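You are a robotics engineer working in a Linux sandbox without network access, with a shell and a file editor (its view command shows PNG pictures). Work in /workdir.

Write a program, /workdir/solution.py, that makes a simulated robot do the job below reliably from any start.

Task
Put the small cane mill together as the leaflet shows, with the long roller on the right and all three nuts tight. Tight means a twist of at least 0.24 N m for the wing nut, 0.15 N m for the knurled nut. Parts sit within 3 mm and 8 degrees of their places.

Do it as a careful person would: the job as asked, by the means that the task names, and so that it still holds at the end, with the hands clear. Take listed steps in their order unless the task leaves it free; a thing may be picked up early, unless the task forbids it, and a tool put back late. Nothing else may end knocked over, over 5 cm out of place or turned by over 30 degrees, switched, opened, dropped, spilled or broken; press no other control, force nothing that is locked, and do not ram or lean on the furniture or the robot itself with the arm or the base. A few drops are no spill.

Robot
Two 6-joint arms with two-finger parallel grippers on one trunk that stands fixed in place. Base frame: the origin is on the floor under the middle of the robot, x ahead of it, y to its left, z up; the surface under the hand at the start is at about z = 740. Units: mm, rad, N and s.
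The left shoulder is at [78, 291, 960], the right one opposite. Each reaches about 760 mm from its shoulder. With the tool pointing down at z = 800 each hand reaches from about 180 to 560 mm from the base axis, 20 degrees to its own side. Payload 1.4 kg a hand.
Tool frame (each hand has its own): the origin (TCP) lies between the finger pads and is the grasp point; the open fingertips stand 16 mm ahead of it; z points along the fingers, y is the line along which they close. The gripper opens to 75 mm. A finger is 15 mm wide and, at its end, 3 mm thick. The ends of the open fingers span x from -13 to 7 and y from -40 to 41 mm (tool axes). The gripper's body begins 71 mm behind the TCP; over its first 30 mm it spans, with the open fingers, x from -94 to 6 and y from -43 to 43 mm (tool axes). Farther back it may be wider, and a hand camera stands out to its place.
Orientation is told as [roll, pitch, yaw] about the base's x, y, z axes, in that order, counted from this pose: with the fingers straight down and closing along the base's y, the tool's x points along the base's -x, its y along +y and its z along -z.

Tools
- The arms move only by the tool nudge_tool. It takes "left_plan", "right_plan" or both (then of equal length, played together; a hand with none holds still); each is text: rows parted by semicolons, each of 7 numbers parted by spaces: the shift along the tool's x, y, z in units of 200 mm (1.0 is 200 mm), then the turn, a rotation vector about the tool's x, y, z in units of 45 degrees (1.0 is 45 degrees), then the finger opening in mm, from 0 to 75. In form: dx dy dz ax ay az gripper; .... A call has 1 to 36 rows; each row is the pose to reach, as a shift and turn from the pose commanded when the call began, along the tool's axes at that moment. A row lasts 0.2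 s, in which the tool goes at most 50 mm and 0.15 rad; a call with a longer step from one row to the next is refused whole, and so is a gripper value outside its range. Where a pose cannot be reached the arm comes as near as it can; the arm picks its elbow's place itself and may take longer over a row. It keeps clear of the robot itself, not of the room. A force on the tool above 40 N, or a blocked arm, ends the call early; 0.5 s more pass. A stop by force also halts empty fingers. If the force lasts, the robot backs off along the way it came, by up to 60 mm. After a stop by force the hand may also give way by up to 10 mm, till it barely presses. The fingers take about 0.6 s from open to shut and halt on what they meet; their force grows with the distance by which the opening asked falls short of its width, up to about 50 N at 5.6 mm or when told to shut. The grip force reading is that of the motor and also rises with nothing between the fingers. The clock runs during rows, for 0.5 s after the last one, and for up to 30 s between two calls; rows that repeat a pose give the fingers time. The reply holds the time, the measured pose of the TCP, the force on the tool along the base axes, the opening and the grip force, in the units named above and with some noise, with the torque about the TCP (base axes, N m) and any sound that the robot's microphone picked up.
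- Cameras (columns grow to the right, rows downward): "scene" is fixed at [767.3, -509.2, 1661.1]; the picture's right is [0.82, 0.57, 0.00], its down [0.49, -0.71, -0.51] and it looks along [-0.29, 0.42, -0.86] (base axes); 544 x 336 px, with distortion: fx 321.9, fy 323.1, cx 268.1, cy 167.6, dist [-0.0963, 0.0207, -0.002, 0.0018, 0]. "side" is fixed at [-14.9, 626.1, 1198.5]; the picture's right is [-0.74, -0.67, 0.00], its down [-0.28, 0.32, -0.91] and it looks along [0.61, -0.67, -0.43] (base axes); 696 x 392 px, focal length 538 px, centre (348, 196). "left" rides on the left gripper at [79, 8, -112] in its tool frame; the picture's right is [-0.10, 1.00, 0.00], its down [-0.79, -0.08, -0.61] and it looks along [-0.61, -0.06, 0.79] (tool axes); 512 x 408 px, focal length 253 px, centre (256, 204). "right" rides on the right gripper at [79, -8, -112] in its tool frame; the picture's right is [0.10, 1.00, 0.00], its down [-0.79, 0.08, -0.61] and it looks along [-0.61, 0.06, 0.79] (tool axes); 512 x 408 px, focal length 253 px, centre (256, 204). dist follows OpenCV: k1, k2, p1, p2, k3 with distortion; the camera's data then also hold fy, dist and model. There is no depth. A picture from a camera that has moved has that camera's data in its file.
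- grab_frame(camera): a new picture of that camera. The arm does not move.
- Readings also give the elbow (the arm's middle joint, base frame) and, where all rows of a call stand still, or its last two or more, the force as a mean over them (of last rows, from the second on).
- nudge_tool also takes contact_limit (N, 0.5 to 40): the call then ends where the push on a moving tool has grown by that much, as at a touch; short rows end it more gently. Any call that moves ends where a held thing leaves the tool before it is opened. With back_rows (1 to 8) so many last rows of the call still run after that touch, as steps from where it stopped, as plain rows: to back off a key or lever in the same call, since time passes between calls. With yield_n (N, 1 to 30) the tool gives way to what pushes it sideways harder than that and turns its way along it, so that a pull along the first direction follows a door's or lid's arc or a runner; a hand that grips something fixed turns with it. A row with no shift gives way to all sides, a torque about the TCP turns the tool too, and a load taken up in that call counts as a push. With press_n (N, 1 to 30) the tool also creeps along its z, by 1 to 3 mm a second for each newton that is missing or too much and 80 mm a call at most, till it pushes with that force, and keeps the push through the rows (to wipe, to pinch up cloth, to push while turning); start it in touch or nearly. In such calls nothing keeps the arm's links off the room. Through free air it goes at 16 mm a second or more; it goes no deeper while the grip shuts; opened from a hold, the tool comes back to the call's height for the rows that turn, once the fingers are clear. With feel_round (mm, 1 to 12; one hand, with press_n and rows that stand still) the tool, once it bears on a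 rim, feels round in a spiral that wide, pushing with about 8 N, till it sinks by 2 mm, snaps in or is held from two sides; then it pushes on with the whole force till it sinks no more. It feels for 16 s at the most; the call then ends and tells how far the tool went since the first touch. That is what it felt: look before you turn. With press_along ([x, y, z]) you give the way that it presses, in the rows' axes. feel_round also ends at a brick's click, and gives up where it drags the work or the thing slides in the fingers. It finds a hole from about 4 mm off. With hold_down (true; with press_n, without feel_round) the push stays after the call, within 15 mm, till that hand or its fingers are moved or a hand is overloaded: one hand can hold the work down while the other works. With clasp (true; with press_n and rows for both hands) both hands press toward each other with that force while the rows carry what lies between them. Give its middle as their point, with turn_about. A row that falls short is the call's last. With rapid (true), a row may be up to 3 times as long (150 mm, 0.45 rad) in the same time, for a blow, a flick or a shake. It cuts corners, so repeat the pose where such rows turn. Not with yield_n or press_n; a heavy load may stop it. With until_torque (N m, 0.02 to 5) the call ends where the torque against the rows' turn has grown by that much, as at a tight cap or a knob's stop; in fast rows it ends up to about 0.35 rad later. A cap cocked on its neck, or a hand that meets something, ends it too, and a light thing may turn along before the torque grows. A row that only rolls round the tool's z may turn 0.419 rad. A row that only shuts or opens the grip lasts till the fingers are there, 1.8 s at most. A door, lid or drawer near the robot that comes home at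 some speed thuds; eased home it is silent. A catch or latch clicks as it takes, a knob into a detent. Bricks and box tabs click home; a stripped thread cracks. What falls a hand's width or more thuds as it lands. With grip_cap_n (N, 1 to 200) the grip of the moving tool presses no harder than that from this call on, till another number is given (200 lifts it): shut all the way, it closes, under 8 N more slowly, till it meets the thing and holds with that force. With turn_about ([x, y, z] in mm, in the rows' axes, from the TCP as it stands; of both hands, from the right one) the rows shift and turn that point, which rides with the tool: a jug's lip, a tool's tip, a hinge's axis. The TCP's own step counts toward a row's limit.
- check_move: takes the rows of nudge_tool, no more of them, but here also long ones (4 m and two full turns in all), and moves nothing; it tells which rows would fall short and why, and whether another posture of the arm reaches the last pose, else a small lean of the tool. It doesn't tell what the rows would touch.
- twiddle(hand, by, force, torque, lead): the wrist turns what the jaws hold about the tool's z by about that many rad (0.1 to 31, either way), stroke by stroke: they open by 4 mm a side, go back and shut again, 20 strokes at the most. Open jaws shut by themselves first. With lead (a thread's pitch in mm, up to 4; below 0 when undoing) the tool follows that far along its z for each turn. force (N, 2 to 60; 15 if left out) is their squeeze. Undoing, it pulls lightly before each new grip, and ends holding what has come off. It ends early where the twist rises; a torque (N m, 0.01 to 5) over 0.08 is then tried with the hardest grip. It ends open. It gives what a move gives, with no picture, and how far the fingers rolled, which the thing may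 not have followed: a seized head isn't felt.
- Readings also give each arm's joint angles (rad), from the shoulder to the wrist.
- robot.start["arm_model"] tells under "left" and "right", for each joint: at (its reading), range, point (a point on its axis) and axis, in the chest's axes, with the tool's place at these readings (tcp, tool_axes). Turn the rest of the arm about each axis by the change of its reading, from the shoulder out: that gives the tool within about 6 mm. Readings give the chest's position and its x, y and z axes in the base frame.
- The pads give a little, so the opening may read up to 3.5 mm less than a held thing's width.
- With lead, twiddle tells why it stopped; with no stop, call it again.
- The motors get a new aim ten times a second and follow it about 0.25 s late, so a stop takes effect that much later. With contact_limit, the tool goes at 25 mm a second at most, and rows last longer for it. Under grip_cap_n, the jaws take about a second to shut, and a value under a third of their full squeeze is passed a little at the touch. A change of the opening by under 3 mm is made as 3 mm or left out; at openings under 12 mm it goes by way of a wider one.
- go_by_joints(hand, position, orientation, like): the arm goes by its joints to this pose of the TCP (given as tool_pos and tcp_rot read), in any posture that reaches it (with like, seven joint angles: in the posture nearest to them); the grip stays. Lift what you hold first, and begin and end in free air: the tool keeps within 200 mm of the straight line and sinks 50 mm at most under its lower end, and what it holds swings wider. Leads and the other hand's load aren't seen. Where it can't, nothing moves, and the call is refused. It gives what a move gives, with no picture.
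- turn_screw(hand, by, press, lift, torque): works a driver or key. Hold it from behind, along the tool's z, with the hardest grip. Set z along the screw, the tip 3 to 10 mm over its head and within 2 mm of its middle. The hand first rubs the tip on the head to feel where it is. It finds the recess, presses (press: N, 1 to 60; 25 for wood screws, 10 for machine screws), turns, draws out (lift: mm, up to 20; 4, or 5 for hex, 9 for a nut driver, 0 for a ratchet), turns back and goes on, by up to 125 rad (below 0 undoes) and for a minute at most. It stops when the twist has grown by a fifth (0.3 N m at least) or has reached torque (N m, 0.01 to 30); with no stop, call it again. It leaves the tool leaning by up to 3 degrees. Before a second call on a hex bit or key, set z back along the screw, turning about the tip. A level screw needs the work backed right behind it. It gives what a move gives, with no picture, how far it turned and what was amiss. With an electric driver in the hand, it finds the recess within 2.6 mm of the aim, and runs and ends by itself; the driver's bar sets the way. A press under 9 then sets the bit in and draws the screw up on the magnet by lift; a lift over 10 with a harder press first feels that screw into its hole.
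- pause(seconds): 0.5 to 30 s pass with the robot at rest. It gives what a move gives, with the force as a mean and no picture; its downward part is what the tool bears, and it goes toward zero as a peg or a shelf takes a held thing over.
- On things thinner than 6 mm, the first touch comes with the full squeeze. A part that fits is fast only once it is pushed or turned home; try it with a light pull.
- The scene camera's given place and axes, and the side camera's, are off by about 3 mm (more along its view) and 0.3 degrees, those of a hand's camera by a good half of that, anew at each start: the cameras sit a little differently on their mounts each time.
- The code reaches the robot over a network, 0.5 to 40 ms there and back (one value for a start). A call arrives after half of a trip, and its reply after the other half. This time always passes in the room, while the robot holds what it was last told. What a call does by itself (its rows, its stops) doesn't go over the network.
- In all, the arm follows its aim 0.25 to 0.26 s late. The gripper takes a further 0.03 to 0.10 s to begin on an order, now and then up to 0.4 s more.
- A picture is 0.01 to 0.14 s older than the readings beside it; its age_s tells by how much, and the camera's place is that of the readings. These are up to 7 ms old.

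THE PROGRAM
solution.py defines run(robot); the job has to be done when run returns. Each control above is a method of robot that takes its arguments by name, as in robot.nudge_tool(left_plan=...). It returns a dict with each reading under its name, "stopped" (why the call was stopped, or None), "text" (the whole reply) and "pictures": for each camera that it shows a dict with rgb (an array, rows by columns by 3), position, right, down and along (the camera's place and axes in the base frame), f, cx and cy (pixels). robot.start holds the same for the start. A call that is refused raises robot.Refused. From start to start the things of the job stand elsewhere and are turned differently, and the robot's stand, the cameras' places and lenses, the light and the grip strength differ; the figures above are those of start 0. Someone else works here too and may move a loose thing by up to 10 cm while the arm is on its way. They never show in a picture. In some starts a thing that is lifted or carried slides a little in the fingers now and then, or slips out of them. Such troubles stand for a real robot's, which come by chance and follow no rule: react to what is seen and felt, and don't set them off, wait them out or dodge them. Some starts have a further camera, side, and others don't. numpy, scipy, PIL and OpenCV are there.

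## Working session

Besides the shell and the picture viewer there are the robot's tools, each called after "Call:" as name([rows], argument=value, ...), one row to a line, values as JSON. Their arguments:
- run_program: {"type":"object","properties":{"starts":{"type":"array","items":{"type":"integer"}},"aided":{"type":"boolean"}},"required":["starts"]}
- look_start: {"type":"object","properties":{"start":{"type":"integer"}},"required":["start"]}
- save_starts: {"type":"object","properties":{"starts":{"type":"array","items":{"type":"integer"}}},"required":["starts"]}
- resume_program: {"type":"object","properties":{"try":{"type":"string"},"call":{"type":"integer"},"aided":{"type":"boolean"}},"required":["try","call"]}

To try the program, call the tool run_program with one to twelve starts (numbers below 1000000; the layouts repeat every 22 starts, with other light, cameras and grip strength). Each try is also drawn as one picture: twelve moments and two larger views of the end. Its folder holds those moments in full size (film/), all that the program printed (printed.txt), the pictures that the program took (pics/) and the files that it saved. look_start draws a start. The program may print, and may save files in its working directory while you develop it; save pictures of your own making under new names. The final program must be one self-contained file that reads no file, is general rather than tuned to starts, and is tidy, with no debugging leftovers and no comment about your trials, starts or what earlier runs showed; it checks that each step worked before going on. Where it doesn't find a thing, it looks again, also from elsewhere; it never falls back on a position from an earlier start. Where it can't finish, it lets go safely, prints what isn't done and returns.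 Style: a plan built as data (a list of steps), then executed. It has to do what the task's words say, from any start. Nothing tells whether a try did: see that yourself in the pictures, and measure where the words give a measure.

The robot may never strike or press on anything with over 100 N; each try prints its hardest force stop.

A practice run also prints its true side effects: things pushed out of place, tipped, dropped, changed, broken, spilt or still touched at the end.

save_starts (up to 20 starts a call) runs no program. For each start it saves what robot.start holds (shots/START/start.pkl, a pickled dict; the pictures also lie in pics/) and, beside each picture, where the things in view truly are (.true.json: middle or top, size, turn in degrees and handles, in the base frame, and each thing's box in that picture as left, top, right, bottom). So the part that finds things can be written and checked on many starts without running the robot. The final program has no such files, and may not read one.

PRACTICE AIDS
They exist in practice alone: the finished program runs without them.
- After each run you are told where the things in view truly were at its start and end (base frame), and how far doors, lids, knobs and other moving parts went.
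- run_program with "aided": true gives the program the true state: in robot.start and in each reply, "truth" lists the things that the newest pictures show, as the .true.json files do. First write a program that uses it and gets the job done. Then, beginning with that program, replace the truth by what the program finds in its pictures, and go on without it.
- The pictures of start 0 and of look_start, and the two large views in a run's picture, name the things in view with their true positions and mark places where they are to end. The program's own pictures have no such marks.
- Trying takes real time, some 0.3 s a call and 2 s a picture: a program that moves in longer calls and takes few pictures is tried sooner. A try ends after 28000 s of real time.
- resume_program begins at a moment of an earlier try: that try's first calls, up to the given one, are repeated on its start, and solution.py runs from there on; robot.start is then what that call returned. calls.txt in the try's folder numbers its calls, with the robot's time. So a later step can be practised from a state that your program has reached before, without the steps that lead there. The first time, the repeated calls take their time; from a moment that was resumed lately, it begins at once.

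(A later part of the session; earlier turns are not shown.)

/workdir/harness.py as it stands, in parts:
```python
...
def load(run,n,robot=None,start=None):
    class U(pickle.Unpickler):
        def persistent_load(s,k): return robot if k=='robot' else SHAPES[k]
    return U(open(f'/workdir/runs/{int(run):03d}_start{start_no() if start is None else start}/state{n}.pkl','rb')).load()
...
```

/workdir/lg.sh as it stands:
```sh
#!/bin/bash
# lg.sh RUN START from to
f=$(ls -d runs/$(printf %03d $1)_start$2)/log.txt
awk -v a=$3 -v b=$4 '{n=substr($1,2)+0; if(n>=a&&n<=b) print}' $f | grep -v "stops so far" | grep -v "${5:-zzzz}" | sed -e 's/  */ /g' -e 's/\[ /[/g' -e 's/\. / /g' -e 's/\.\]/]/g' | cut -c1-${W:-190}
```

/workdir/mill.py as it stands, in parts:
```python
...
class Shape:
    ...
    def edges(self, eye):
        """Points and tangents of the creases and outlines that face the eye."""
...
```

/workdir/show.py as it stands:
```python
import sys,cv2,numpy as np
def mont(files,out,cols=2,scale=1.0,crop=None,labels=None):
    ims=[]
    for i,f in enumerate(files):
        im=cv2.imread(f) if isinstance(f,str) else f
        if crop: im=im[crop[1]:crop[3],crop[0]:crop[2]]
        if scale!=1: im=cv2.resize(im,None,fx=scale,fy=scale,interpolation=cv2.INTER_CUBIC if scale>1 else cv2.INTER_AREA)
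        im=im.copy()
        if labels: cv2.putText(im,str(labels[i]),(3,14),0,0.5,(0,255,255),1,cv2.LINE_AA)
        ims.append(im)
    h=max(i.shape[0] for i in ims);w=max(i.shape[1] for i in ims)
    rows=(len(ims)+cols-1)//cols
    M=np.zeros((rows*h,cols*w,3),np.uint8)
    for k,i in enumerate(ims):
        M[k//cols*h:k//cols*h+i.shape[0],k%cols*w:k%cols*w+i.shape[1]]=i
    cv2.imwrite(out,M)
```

```bash
cd /workdir && cat > edge1.py <<'E'
from dev import *
import glob
np.set_printoptions(precision=0,suppress=True,linewidth=220)
D={}
for f in sorted(glob.glob('runs/052_start*/edges.pkl')):
    s=int(f.split('start')[1].split('/')[0])
    for e in pickle.load(open(f,'rb')): D.setdefault((s,e['side']),{}).setdefault(e['key'],[]).append(e)
B={};F={};N=[];Q={}
for k,v in D.items():
    b=[];fr=[];q=[]
    for key,es in v.items():
        L=np.array([e['aim']-e['q'] for e in es]); W=np.array([e['way'] for e in es])
        b.append(L.mean(0)); fr.append((L*W).mean(0)); N+=[(L[0]-L[2])/2**.5,(L[1]-L[3])/2**.5]; q.append(es[0]['goal'])
    B[k],F[k],Q[k]=np.array(b)*1e3,np.array(fr)*1e3,np.array(q)
if __name__=='__main__':
    for k in B: print(k[0],k[1][0],'bias',B[k].mean(0),'sd',B[k].std(0),'fric',F[k].mean(0),'sd',F[k].std(0))
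    print('noise',np.std(N,0)*1e3)
    print('by posture'); 
    for i,key in enumerate(D[12,'right']): print(key,'q',(Q[12,'right'][i]*100),'bias r',np.mean([B[k][i] for k in B if k[1]=='right'],0),'l',np.mean([B[k][i] for k in B if k[1]=='left'],0),'fric',np.mean([F[k][i] for k in B],0))
    for k in [(12,'right'),(13,'right')]: print(k); print(np.c_[B[k],F[k]])
E
python3 edge1.py
```

```text
0 l bias [ 0. -5. -3.  1. -0.  0.] sd [1. 2. 4. 1. 1. 2.] fric [ 9. 26. 17. 19. 16. 12.] sd [1. 6. 8. 3. 1. 1.]
0 r bias [-0. -5. -2. -1. -0. -0.] sd [1. 3. 6. 3. 1. 1.] fric [ 7. 27. 16. 16. 19. 14.] sd [0. 8. 9. 5. 1. 1.]
12 l bias [-0. -5. -1. -3. -0.  0.] sd [1. 4. 9. 6. 2. 1.] fric [ 7. 26. 18. 23. 18. 15.] sd [1. 6. 5. 3. 2. 1.]
12 r bias [ 0. -5. -2. -1. -0. -0.] sd [1. 5. 6. 4. 2. 1.] fric [ 7. 26. 18. 22. 21. 15.] sd [1. 6. 2. 2. 1. 1.]
13 l bias [ 0. -3. -4. -0.  1. -0.] sd [1. 2. 1. 2. 1. 1.] fric [ 8. 24. 20. 23. 16. 16.] sd [0. 6. 2. 2. 1. 1.]
13 r bias [ 0. -6. -2. -2. -0.  0.] sd [0. 3. 3. 2. 1. 1.] fric [ 8. 25. 19. 26. 21. 16.] sd [1. 6. 3. 3. 1. 2.]
14 l bias [ 1. -5. -2. -2.  1.  0.] sd [1. 2. 2. 2. 1. 0.] fric [ 9. 26. 18. 24. 17. 16.] sd [1. 7. 7. 4. 1. 1.]
14 r bias [ 0. -5. -3.  0.  0.  0.] sd [1. 3. 4. 4. 1. 1.] fric [ 7. 27. 18. 25. 19. 11.] sd [1. 6. 2. 2. 1. 1.]
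15 l bias [ 0. -3. -5. -0.  0.  0.] sd [1. 2. 6. 3. 1. 1.] fric [ 7. 25. 17. 22. 16. 13.] sd [1. 6. 5. 3. 2. 1.]
15 r bias [-0. -5. -3. -1. -0. -0.] sd [0. 3. 2. 3. 1. 1.] fric [ 8. 25. 19. 21. 18. 13.] sd [1. 6. 3. 5. 1. 1.]
16 l bias [ 1. -5. -2. -1.  1.  1.] sd [1. 4. 6. 6. 1. 2.] fric [ 7. 26. 16. 19. 17. 12.] sd [1. 7. 7. 3. 1. 1.]
16 r bias [ 0. -4. -2. -1.  1.  0.] sd [1. 3. 6. 4. 1. 2.] fric [ 9. 27. 19. 22. 15. 15.] sd [1. 6. 4. 4. 1. 1.]
17 l bias [ 1. -3. -4. -1.  0.  1.] sd [1. 4. 5. 3. 2. 1.] fric [ 9. 25. 16. 21. 17. 15.] sd [1. 7. 2. 3. 1. 1.]
17 r bias [ 0. -2. -6.  2.  0. -0.] sd [1. 4. 4. 2. 1. 1.] fric [ 9. 25. 18. 18. 20. 11.] sd [1. 6. 4. 4. 1. 1.]
18 l bias [ 0. -4. -2. -1.  1.  0.] sd [1. 2. 4. 2. 1. 1.] fric [ 8. 26. 17. 20. 21. 13.] sd [1. 7. 5. 2. 1. 1.]
18 r bias [-0. -5. -3. -1. -0.  1.] sd [1. 3. 2. 3. 2. 1.] fric [10. 29. 14. 16. 16. 15.] sd [ 1.  9. 10.  5.  1.  1.]
20 l bias [ 0. -5. -4. -0. -0.  0.] sd [1. 3. 2. 2. 1. 1.] fric [ 8. 27. 13. 16. 16. 12.] sd [ 1.  8. 18.  8.  1.  1.]
20 r bias [ 1. -6.  1. -3.  0.  0.] sd [1. 4. 9. 3. 2. 1.] fric [ 8. 28. 14. 24. 22. 15.] sd [ 1.  9. 11.  4.  1.  1.]
21 l bias [ 1. -4. -4.  0.  1.  0.] sd [1. 5. 8. 5. 1. 1.] fric [ 7. 25. 18. 27. 19. 16.] sd [1. 6. 2. 3. 1. 2.]
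21 r bias [-0. -5. -4. -0. -0. -0.] sd [1. 3. 4. 3. 1. 1.] fric [ 7. 27. 16. 21. 17. 13.] sd [1. 6. 7. 3. 1. 1.]
3 l bias [ 0. -5. -1. -2.  0. -1.] sd [1. 3. 6. 4. 1. 1.] fric [ 6. 28. 14. 17. 21. 16.] sd [1. 7. 8. 3. 1. 1.]
3 r bias [-0. -3. -6.  1. -1.  0.] sd [1. 4. 7. 4. 2. 0.] fric [ 8. 27. 16. 25. 18. 12.] sd [1. 6. 4. 2. 1. 1.]
9 l bias [ 0. -4. -2. -1.  0.  1.] sd [0. 2. 7. 4. 1. 1.] fric [ 9. 27. 14. 20. 18. 13.] sd [ 0.  6. 11.  6.  1.  1.]
9 r bias [ 0. -6. -0. -2.  0.  0.] sd [1. 5. 9. 6. 1. 1.] fric [ 7. 26. 17. 23. 18. 16.] sd [1. 7. 5. 3. 2. 1.]
noise [2. 5. 8. 6. 2. 2.]
by posture
(300, 40, 0) q [-35. -27. 250.  22. 157.  -0.] bias r [-1. -3. -2. -1. -1. -0.] l [ 1. -2. -3. -1.  1.  1.] fric [ 8. 16. 20. 23. 18. 14.]
(380, 15, 0) q [-35.  37. 169.  82. 157.  -0.] bias r [ 0. -4. -3. -0.  0.  1.] l [-0. -4. -3. -0. -0. -1.] fric [ 8. 26. 18. 20. 18. 14.]
(380, 40, 45) q [-19.  18. 203.  47. 212.  81.] bias r [ 1. -3. -4.  1.  0.  1.] l [ 1. -3. -3. -0.  1.  1.] fric [ 8. 23. 18. 21. 18. 13.]
(480, 30, -45) q [-42.  62. 134.  81. 118. -78.] bias r [-0. -4. -5.  1. -1.  0.] l [ 0. -5. -4.  0.  0. -0.] fric [ 8. 31. 18. 21. 18. 14.]
(560, 35, 0) q [-35.  79. 112.  62. 157.  -0.] bias r [ 0. -6. -3. -1.  0.  0.] l [ 1. -6. -2. -1.  1.  0.] fric [ 8. 34. 17. 21. 18. 14.]
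(620, 50, 0) q [-35.  84. 116.  27. 157.  -0.] bias r [-0. -6. -3. -1. -1. -0.] l [-0. -6. -4. -1. -0.  1.] fric [ 8. 35. 19. 24. 18. 14.]
(560, 32, 50) q [-28. 113.  44. 122. 202.  87.] bias r [ 0. -8.  2. -4.  1. -0.] l [ 0. -6.  1. -4.  1.  0.] fric [ 7. 29.  2. 17. 18. 14.]
(320, 30, -30) q [-43.  -2. 220.  52. 128. -54.] bias r [-1. -3. -3. -1. -1. -0.] l [ 0. -3. -3. -1.  0.  1.] fric [ 8. 20. 19. 21. 18. 14.]
(450, 55, 0) q [-35.  20. 223. -24. 157.   0.] bias r [ 0. -4. -4.  1.  0.  0.] l [ 0. -4. -3. -0.  0. -0.] fric [ 8. 24. 19. 23. 18. 14.]
(12, 'right')
[[ -2.  -4.  -3.  -0.  -3.  -1.   8.  18.  18.  22.  23.  15.]
 [ -0.  -4.  -5.  -0.  -0.   0.   8.  27.  18.  22.  20.  15.]
 [  2.  -3.  -4.  -0.   2.   1.   7.  25.  16.  19.  21.  14.]
 [ -0.  -5.  -4.   0.  -1.  -0.   7.  32.  17.  21.  21.  14.]
 [ -0.  -4.  -4.   0.  -3.  -2.   7.  32.  22.  25.  21.  15.]
 [  0.  -6.  -4.  -1.  -1.  -0.   8.  35.  19.  25.  21.  16.]
 [ -0. -19.  15. -10.   0.  -0.   7.  18.  15.  22.  21.  17.]
 [  0.  -3.  -3.   0.  -1.   1.   6.  21.  18.  20.  20.  14.]
 [  1.  -2.  -7.   4.   3.   1.   8.  24.  19.  21.  21.  15.]]
(13, 'right')
[[ -0.  -2.  -3.  -1.  -1.   1.   9.  16.  20.  26.  22.  18.]
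 [  1.  -6.  -0.  -3.  -0.  -0.   8.  27.  18.  25.  21.  14.]
 [  0.  -2.  -4.   1.  -0.  -1.   7.  22.  15.  24.  19.  14.]
 [ -0.  -5.  -4.   1.  -1.   0.   8.  31.  19.  26.  23.  14.]
 [  0.  -6.  -3.  -1.   0.   0.   8.  32.  20.  27.  22.  17.]
 [ -0.  -6.  -6.   0.  -1.  -1.   8.  34.  20.  29.  20.  16.]
 [  1. -14.   6.  -6.   0.  -0.   9.  15.  24.  33.  22.  19.]
 [ -1.  -4.  -2.  -3.  -1.   1.  10.  22.  14.  21.  23.  17.]
 [  0.  -5.  -2.  -1.   1.   0.   9.  25.  17.  24.  21.  14.]]
```

```bash
cd /workdir && for s in 12 13 10; do echo == $s; grep "travel r\|key " runs/051_start$s/log.txt | grep -v "every row is in reach" | sed -e 's/  */ /g' -e 's/\[ /[/g' -e 's/\. / /g' -e 's/\.\]/]/g' | awk '{n=substr($1,2)+0; if(n<310) print}' | cut -c1-170; done; head -c 1500 runs/051_start12/calls.txt
```

```text
== 12
#13 17s travel r [300 -380 1020] miss [2 -1 0] cpu 0.3 sim 4
#63 99s travel r [300 -380 1020] miss [1 1 0] cpu 0.6 sim 6
#94 151s key stops so far 1
#94 151s key stopped in row 12 (left hand) the arm was blocked; the commanded pose is now the measured one
#95 152s key stops so far 1
#96 153s key stops so far 1
#99 155s key stops so far 1
#100 158s key stops so far 1
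#104 164s key stops so far 1
#104 164s travel r [300 -380 1020] miss [1 2 1] cpu 0.6 sim 6
#106 171s key stops so far 1
#109 174s key stops so far 1
#111 176s key stops so far 1
#112 179s key stops so far 1
#114 180s key stops so far 1
#116 183s key stops so far 1
#119 191s key stops so far 1
#121 194s key stops so far 1
#123 201s key stops so far 1
#126 204s key stops so far 1
#127 207s key stops so far 1
#128 211s key stops so far 1
#129 214s key stops so far 1
#132 216s key stops so far 1
#135 220s key stops so far 2
#135 220s key stopped in row 12 (left hand) the arm was blocked; the commanded pose is now the measured one
#136 221s key stops so far 2
#137 222s key stops so far 2
#140 224s key stops so far 2
#141 227s key stops so far 2
#145 233s key stops so far 2
#145 233s travel r [300 -380 1020] miss [0 1 -2] cpu 0.7 sim 6
#147 239s key stops so far 2
#150 242s key stops so far 2
#152 244s key stops so far 2
#153 247s key stops so far 2
#155 248s key stops so far 2
#157 252s key stops so far 2
#158 254s key stops so far 2
#161 261s key stops so far 2
#163 265s key stops so far 2
#165 271s key stops so far 2
#168 274s key stops so far 2
#171 277s key stops so far 2
#172 278s key stops so far 2
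#175 280s key stops so far 2
#176 282s key stops so far 2
#177 285s key stops so far 2
#181 291s key stops so far 2
#181 291s travel r [300 -380 1020] miss [0 2 -3] cpu 0.6 sim 6
#183 296s key stops so far 2
#186 298s key stops so far 2
#188 301s key stops so far 2
#189 304s key stops so far 2
#191 307s key stops so far 2
#193 308s key stops so far 2
#195 312s key stops so far 2
#196 314s key stops so far 2
#199 322s key stops so far 2
#201 325s key stops so far 2
#203 331s key stops so far 2
#206 335s key stops so far 2
#207 338s key stops so far 2
#208 341s key stops so far 2
#211 343s key stops so far 2
#212 345s key stops so far 2
#215 347s key stops so far 2
#216 349s key stops so far 2
#217 353s key stops so far 2
#221 360s key stops so far 2
#223 367s key stops so far 2
#223 367s travel r [449 80 820] miss [-4 -5 -10] cpu 1.2 sim 7
#226 370s key stops so far 2
#226 370s travel r [450 80 790] miss [-8 -8 -15] cpu 1.1 sim 3
#228 372s key stops so far 2
#229 375s key stops so far 2
#231 378s key stops so far 2
#233 382s key stops so far 2
#235 385s key stops so far 2
#237 388s key stops so far 2
#239 391s key stops so far 2
#241 392s key stops so far 2
#243 396s key stops so far 2
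#244 399s key stops so far 2
#247 405s key stops so far 2
#247 405s travel r [526 -66 953] miss [2 -4 -13] cpu 1.4 sim 6
#249 408s key stops so far 2
#251 414s key stops so far 2
#254 418s key stops so far 2
#255 421s key stops so far 2
#256 424s key stops so far 2
#257 427s key stops so far 2
#260 430s key stops so far 2
#261 433s key stops so far 2
#264 436s key stops so far 2
#267 438s key stops so far 2
#268 440s key stops so far 2
#269 441s key stops so far 2
#270 442s key stops so far 2
#271 443s key stops so far 2
#272 444s key stops so far 2
#273 446s key stops so far 2
#274 447s key stops so far 2
#277 449s key stops so far 2
#278 452s key stops so far 2
#279 454s key stops so far 2
#283 460s key stops so far 2
#285 466s key stops so far 2
#285 466s travel r [419 -274 820] miss [-8 -0 -5] cpu 1.0 sim 6
#288 469s key stops so far 2
#288 469s travel r [420 -274 790] miss [-13 -4 -8] cpu 1.1 sim 3
#290 471s key stops so far 2
#291 474s key stops so far 2
#293 478s key stops so far 2
#295 481s key stops so far 2
#297 484s key stops so far 2
#299 487s key stops so far 2
#301 490s key stops so far 2
#303 492s key stops so far 2
#305 498s key stops so far 2
#305 498s travel r [300 -380 1020] miss [1 1 -0] cpu 0.8 sim 6
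#307 505s key stops so far 2
== 13
#13 17s travel r [300 -380 1020] miss [2 -1 0] cpu 0.3 sim 4
#70 112s travel r [441 30 820] miss [-5 -3 -3] cpu 1.2 sim 6
#73 115s travel r [442 30 790] miss [-4 -3 -4] cpu 1.2 sim 3
#83 129s travel r [533 -40 848] miss [1 -0 1] cpu 1.3 sim 5
#114 175s travel r [300 -380 1020] miss [3 1 -0] cpu 0.9 sim 8
#146 224s key stops so far 1
#146 224s key stopped in row 12 (left hand) the arm was blocked (hand on something outside); the commanded pose is now the measured one
#147 225s key stops so far 1
#148 226s key stops so far 1
#151 228s key stops so far 1
#152 230s key stops so far 1
#156 236s key stops so far 1
#156 236s travel r [300 -380 1020] miss [2 1 0] cpu 0.6 sim 6
#158 243s key stops so far 1
#161 245s key stops so far 1
#163 247s key stops so far 1
#164 250s key stops so far 1
#166 253s key stops so far 1
#168 257s key stops so far 1
#170 260s key stops so far 1
#172 261s key stops so far 1
#174 264s key stops so far 1
#175 267s key stops so far 1
#178 273s key stops so far 1
#180 277s key stops so far 1
#182 282s key stops so far 1
#185 286s key stops so far 1
#186 289s key stops so far 1
#189 292s key stops so far 1
#190 293s key stops so far 1
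#193 296s key stops so far 1
#194 297s key stops so far 1
#195 300s key stops so far 1
#199 306s key stops so far 1
#199 306s travel r [300 -380 1020] miss [2 1 -2] cpu 0.6 sim 6
#201 310s key stops so far 1
#204 312s key stops so far 1
#206 315s key stops so far 1
#207 318s key stops so far 1
#209 321s key stops so far 1
#211 323s key stops so far 1
#213 326s key stops so far 1
#214 328s key stops so far 1
#217 336s key stops so far 1
#219 339s key stops so far 1
#221 344s key stops so far 1
#224 348s key stops so far 1
#227 351s key stops so far 1
#228 354s key stops so far 1
#231 357s key stops so far 1
#232 358s key stops so far 1
#233 365s key stops so far 1
#236 368s key stops so far 1
#237 370s key stops so far 1
#238 372s key stops so far 1
#239 376s key stops so far 1
#243 383s key stops so far 1
#245 391s key stops so far 1
#245 391s travel r [412 176 819] miss [-4 -6 -10] cpu 1.0 sim 8
#248 394s key stops so far 1
#248 394s travel r [412 176 789] miss [-4 -8 -12] cpu 1.1 sim 3
#250 396s key stops so far 1
#251 399s key stops so far 1
#253 402s key stops so far 1
#255 405s key stops so far 1
#257 408s key stops so far 1
#259 411s key stops so far 1
#261 413s key stops so far 1
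#263 416s key stops so far 1
#264 419s key stops so far 1
#267 425s key stops so far 1
#267 425s travel r [535 -70 953] miss [1 -3 -12] cpu 1.1 sim 6
#269 428s key stops so far 1
#270 428s key left hand would fall short row 27, 28, 29, 30 (row 27: the arm would meet the other arm; short by 13.0 mm and 0.0 rad; another posture of the arm reaches th
#270 428s key right hand would fall short row 30, 32 (row 30: the arm would meet the other arm; short by 22.0 mm and 0.07 rad; another posture of the arm reaches the last
#271 428s key left hand would fall short row 15, 16, 17 (row 15: the arm would meet the other arm; short by 22.0 mm and 0.0 rad; another posture of the arm reaches the la
#271 428s key right hand would fall short row 17 (row 17: the arm would meet the other arm; short by 23.0 mm and 0.07 rad; another posture of the arm reaches the last pos
#272 428s key left hand would fall short row 15, 16, 17 (row 15: the arm would meet the other arm; short by 11.0 mm and 0.0 rad; another posture of the arm reaches the la
#272 428s key right hand would fall short row 17 (row 17: the arm would meet the other arm; short by 23.0 mm and 0.07 rad; another posture of the arm reaches the last pos
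#273 428s key left hand would fall short row 17, 18, 19 (row 17: the arm would meet the other arm; short by 22.0 mm and 0.0 rad; another posture of the arm reaches the la
#273 428s key right hand would fall short row 19 (row 19: the arm would meet the other arm; short by 23.0 mm and 0.07 rad; another posture of the arm reaches the last pos
#274 428s key right hand would fall short row 26, 27, 28 (row 26: the arm would meet the other arm; short by 15.0 mm and 0.035 rad; another posture of the arm reaches the
#275 428s key right hand would fall short row 26, 27, 28 (row 26: the arm would meet the other arm; short by 15.0 mm and 0.035 rad; another posture of the arm reaches the
#276 428s key right hand would fall short row 30, 32 (row 30: the arm would meet the other arm; short by 11.0 mm and 0.035 rad; another posture of the arm reaches the las
#277 428s key right hand would fall short row 17, 18, 19 (row 17: the arm would meet the other arm; short by 19.0 mm and 0.052 rad; another posture of the arm reaches the
#279 435s key stops so far 1
#282 439s key stops so far 1
#283 442s key stops so far 1
#286 444s key stops so far 1
#287 445s key stops so far 1
#288 446s key stops so far 1
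#289 448s key stops so far 1
#290 449s key stops so far 1
#291 450s key stops so far 1
#292 451s key stops so far 1
#293 452s key stops so far 1
#296 454s key stops so far 1
#297 457s key stops so far 1
#298 459s key stops so far 1
#302 465s key stops so far 1
#304 471s key stops so far 1
#304 471s travel r [332 -262 820] miss [-9 1 -3] cpu 1.0 sim 6
#307 474s key stops so far 1
#307 474s travel r [333 -262 790] miss [-8 -1 -3] cpu 1.1 sim 3
#309 476s key stops so far 1
== 10
#13 16s travel r [300 -380 1020] miss [2 -2 0] cpu 0.3 sim 4
#63 103s travel r [445 133 820] miss [-3 -2 -1] cpu 1.3 sim 8
#66 106s travel r [445 134 790] miss [-4 -3 -5] cpu 1.1 sim 3
#76 122s travel r [520 -26 849] miss [-1 -1 -0] cpu 1.3 sim 7
#105 162s travel r [300 -380 1020] miss [2 1 0] cpu 0.9 sim 8
#139 215s key stops so far 1
#139 215s key stopped in row 12 (left hand) the arm was blocked; the commanded pose is now the measured one
#140 216s key stops so far 1
#141 216s key stops so far 1
#144 219s key stops so far 1
#145 221s key stops so far 1
#149 227s key stops so far 1
#149 227s travel r [300 -380 1020] miss [1 1 -1] cpu 0.6 sim 6
#151 233s key stops so far 1
#154 236s key stops so far 1
#156 238s key stops so far 1
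#157 240s key stops so far 1
#159 244s key stops so far 1
#161 245s key stops so far 1
#163 248s key stops so far 1
#164 251s key stops so far 1
#167 258s key stops so far 1
#169 261s key stops so far 1
#171 267s key stops so far 1
#174 270s key stops so far 1
#175 273s key stops so far 1
#176 276s key stops so far 1
#177 280s key stops so far 1
#180 282s key stops so far 1
#181 283s key stops so far 1
#184 286s key stops so far 1
#185 287s key stops so far 1
#186 290s key stops so far 1
#190 296s key stops so far 1
#190 296s travel r [300 -380 1020] miss [1 1 -0] cpu 0.6 sim 6
#192 300s key stops so far 1
#195 302s key stops so far 1
#197 305s key stops so far 1
#198 308s key stops so far 1
#200 311s key stops so far 1
#202 313s key stops so far 1
#204 316s key stops so far 1
#205 319s key stops so far 1
#208 325s key stops so far 1
#210 328s key stops so far 1
#212 334s key stops so far 1
#215 337s key stops so far 1
#216 340s key stops so far 1
#219 344s key stops so far 1
#220 347s key stops so far 1
#221 350s key stops so far 1
#224 354s key stops so far 1
#225 357s key stops so far 1
#228 359s key stops so far 1
#229 360s key stops so far 1
#232 363s key stops so far 1
#233 364s key stops so far 1
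#234 368s key stops so far 1
#235 370s key stops so far 1
#239 377s key stops so far 1
#241 384s key stops so far 1
#241 384s travel r [370 85 819] miss [-2 -3 -4] cpu 1.2 sim 7
#244 386s key stops so far 1
#244 386s travel r [370 86 789] miss [-4 -6 -8] cpu 1.1 sim 3
#246 388s key stops so far 1
#247 391s key stops so far 1
#249 394s key stops so far 1
#251 397s key stops so far 1
#253 399s key stops so far 1
#255 402s key stops so far 1
#256 404s key stops so far 1
#259 411s key stops so far 1
#259 411s travel r [525 -58 954] miss [1 -2 -6] cpu 1.1 sim 6
#261 414s key stops so far 1
#262 414s key left hand would fall short row 25, 26, 27, 28, 29 (row 25: the arm would meet the other arm; short by 4.0 mm and 0.017 rad; another posture of the arm reach
#262 414s key right hand would fall short row 29 (row 29: the arm would meet the other arm; short by 23.0 mm and 0.052 rad; another posture of the arm reaches the last po
#263 414s key left hand would fall short row 15, 16, 17 (row 15: the arm would meet the other arm; short by 25.0 mm and 0.0 rad; another posture of the arm reaches the la
#263 414s key right hand would fall short row 17 (row 17: the arm would meet the other arm; short by 23.0 mm and 0.052 rad; another posture of the arm reaches the last po
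#264 414s key left hand would fall short row 16, 17, 18 (row 16: the arm would meet the other arm; short by 25.0 mm and 0.0 rad; another posture of the arm reaches the la
#264 414s key right hand would fall short row 18 (row 18: the arm would meet the other arm; short by 23.0 mm and 0.052 rad; another posture of the arm reaches the last po
#265 414s key left hand would fall short row 26, 27, 28, 29, 30 (row 26: the arm would meet the other arm; short by 4.0 mm and 0.017 rad; another posture of the arm reach
#265 414s key right hand would fall short row 30 (row 30: the arm would meet the other arm; short by 23.0 mm and 0.052 rad; another posture of the arm reaches the last po
#266 414s key right hand would fall short row 26, 27, 28 (row 26: the arm would meet the other arm; short by 30.0 mm and 0.07 rad; another posture of the arm reaches the 
#267 414s key right hand would fall short row 26, 27, 28 (row 26: the arm would meet the other arm; short by 30.0 mm and 0.07 rad; another posture of the arm reaches the 
#268 414s key right hand would fall short row 29, 30, 31 (row 29: the arm would meet the other arm; short by 27.0 mm and 0.07 rad; another posture of the arm reaches the 
#269 414s key right hand would fall short row 17, 18, 19 (row 17: the arm would meet the other arm; short by 31.0 mm and 0.087 rad; another posture of the arm reaches the
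#271 420s key stops so far 1
#274 424s key stops so far 1
#275 427s key stops so far 1
#276 430s key stops so far 1
#277 432s key stops so far 1
#278 435s key stops so far 1
#279 438s key stops so far 1
#282 441s key stops so far 1
#283 442s key stops so far 1
#284 443s key stops so far 1
#285 444s key stops so far 1
#286 445s key stops so far 1
#287 447s key stops so far 1
#288 448s key stops so far 1
#289 449s key stops so far 1
#292 451s key stops so far 1
#293 453s key stops so far 1
#294 456s key stops so far 1
#298 462s key stops so far 1
#300 470s key stops so far 1
#300 470s travel r [409 -126 820] miss [-4 -2 -4] cpu 1.1 sim 8
#303 473s key stops so far 1
#303 473s travel r [408 -127 790] miss [-7 -4 -6] cpu 1.1 sim 3
#305 474s key stops so far 1
#306 477s key stops so far 1
#308 480s key stops so far 1
1 1.3 s go_by_joints
2 2.2 s go_by_joints
3 2.5 s check_move
4 6.5 s nudge_tool
5 6.5 s grab_frame
6 7.2 s check_move
7 10.4 s nudge_tool
8 10.4 s grab_frame
9 10.9 s check_move
10 13.1 s nudge_tool
11 13.1 s grab_frame
12 13.6 s check_move
13 17.0 s nudge_tool
14 17.3 s check_move
15 21.2 s nudge_tool
16 21.3 s grab_frame
17 21.9 s check_move
18 24.7 s nudge_tool
19 24.7 s grab_frame
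20 25.3 s check_move
21 27.4 s nudge_tool
22 27.5 s grab_frame
23 34.2 s check_move
24 36.8 s nudge_tool
25 36.8 s grab_frame
26 38.5 s check_move
27 39.9 s nudge_tool
28 39.9 s grab_frame
29 41.6 s nudge_tool
30 44.8 s nudge_tool
31 44.8 s grab_frame
32 46.2 s nudge_tool
33 46.2 s grab_frame
34 49.3 s nudge_tool
35 49.4 s grab_frame
36 50.9 s check_move
37 58.1 s nudge_tool
38 58.1 s grab_frame
39 61.6 s nudge_tool
40 62.7 s check_move
41 67.4 s nudge_tool
42 67.5 s grab_frame
43 67.7 s grab_frame
44 71.1 s nudge_tool
45 74.3 s nudge_tool
46 74.3 s grab_frame
47 74.5 s grab_frame
48 77.8 s nudge_tool
49 81.0 s nudge_tool
50 81.0 s grab_frame
51 81.3 s grab_frame
52 83.6 s nudge_tool
53 85.1 s nudge_tool
54 86.5 s nudge_tool
55 87.4 s nudge_tool
56 87.5 s grab_frame
57 87.7 s grab_frame
58 89.6 s nudge_tool
59 92.6 s nudge_tool
60 92.6 s grab_frame
61 92.8 s grab_frame
62 94.3 s check_move
63 99.1 s nudge_tool
64 100.4 s check_move
65 105.8 s nudge_tool
66 105.8 s grab_frame
67 107.8 s check_move
68 109.6 s nudge_tool
69 109.6 s grab_frame
70 111.2 s nudge_tool
71 114.2 s nudge_tool
72 114.2 s g
```

```bash
cd /workdir && cat sub.py && ./lg.sh 51 12 961 1012 "key \|look" | cut -c1-150; grep -c "fall short" runs/051_start12/log.txt; ./lg.sh 51 12 985 998 | grep "fall short" | cut -c1-190 | head -5
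```

```text
def sub(f,a,b,n=1):
    import glob
    f=glob.glob(f'/workdir/src/{f}*')[0] if f[0].isdigit() else f
    s=open(f).read(); assert a in s,(f,a); open(f,'w').write(s.replace(a,b,n))
def span(f,a,b,new):
    import glob
    f=glob.glob(f'/workdir/src/{f}*')[0] if f[0].isdigit() else f
    s=open(f).read(); i=s.index(a); j=s.index(b,i+1) if b else len(s); open(f,'w').write(s[:i]+new+s[j:])
#961 1869s ===== 17 put the crank on
#963 1875s travel l [300 380 1020] miss [2 -1 -3] cpu 0.3 sim 6
#965 1881s travel r [546 -347 860] miss [-2 1 1] cpu 0.7 sim 6
#966 1881s TAKE crank right cost 0.3 at [598 -257 740] head 62 tilt 25 goal [440 -292 740]
#968 1887s travel r [576 -299 781] miss [-4 -3 -1] cpu 1.0 sim 6
#970 1888s glide r moved [-0.8 2.9 -5.5] F [-6.8 0.1 -1.4] open 33.2
#971 1891s ease r miss [1.3 -0.2 3.2] [-0.1 -0.4 0.1] trail [-2 -1 2 -11 -6 -2] w 0.0 q3 1.09
#973 1894s ease r miss [1.8 -0.2 3.4] [-0.1 -0.5 -0.2] trail [-2 2 2 -9 -7 -3] w 0.0 q3 1.08
#975 1898s ease r miss [0.9 -0.8 0.2] [-0.1 -0.1 0.1] trail [-2 1 4 -11 -7 -2] w 0.0 q3 1.08
#977 1899s set_grip r 0.0 moved [0 0.2 0.2] F [5.8 0 0.5] open 11.1
#979 1902s glide r moved [-0.5 0.6 29.8] F [5.2 -0.4 -3.5] open 11.1
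#979 1902s lift r 35.0 moved [-0.5 0.6 29.8] F [5.2 -0.4 -3.5] open 11.1
#983 1913s travel r [440 -245 784] miss [-5 -1 -0] cpu 1.1 sim 11
#985 1916s ease r miss [-0.7 0.1 0.7] [-0.2 -0.3 -0.2] trail [-3 4 0 -9 -9 -5] w 1.3 q3 1.72
#986 1918s dip r 9.8 moved [-2.4 -0.5 -5.1] F [-8.2 -2.4 4.5] open 11.1
#988 1922s glide r moved [0.1 0.3 22.8] F [2.2 0.2 -2.1] open 29.1
#988 1922s lift r 25.2 moved [0.1 0.3 22.8] F [2.2 0.2 -2.1] open 29.1
#989 1922s TAKE crank right cost 1.3 at [436 -290 740] head 90 tilt 40 goal [535 -75 889]
#997 1922s TROUBLE no free way for the right arm @ travel < reach < grasp < take < fetch < fit_part
#1000 1932s travel r [300 -380 1020] miss [1 -1 -1] cpu 0.6 sim 6
#1002 1938s travel r [437 -257 809] miss [-2 -2 1] cpu 0.6 sim 6
#1003 1938s TAKE crank right cost 2.3 at [437 -289 740] head 89 tilt 40 goal [535 -75 889]
#1005 1940s travel r [437 -256 779] miss [-2 -1 -1] cpu 1.1 sim 3
#1007 1942s glide r moved [1.6 -0.5 -2.6] F [0 -0.6 0 ] open 33.0
#1008 1945s ease r miss [2.7 -0 0.9] [0.2 -0.3 0.2] trail [-3 2 6 -12 -7 -2] w 0.0 q3 1.80
#1010 1948s ease r miss [-2.2 0.1 -0.8] [0 0.1 -0.1] trail [-2 3 2 -9 -7 -2] w 0.0 q3 1.82
#1012 1951s ease r miss [-0.9 1 -1 ] [0.1 0.2 -0 ] trail [-3 3 1 -8 -6 -3] w 0.0 q3 1.82
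8
#990 1922s key right hand would fall short row 22, 23 (row 22: joint 6 at its end (1 is at the shoulder); short by 6.0 mm and 2.88 rad; another posture of the arm reaches the last pose)
#991 1922s key right hand would fall short row 22, 23, 24 (row 22: joint 6 at its end (1 is at the shoulder); short by 2.0 mm and 2.88 rad; another posture of the arm reaches the last pose)
#992 1922s key right hand would fall short row 23, 24, 25, 26 (row 23: joint 6 at its end (1 is at the shoulder); short by 2.0 mm and 2.88 rad; another posture of the arm reaches the last po
#993 1922s key right hand would fall short row 24, 25, 26, 27 (row 24: joint 6 at its end (1 is at the shoulder); short by 4.0 mm and 2.88 rad; another posture of the arm reaches the last po
#994 1922s key right hand would fall short row 21, 22 (row 21: joint 6 at its end (1 is at the shoulder); short by 1.0 mm and 2.88 rad; another posture of the arm reaches the last pose)
```

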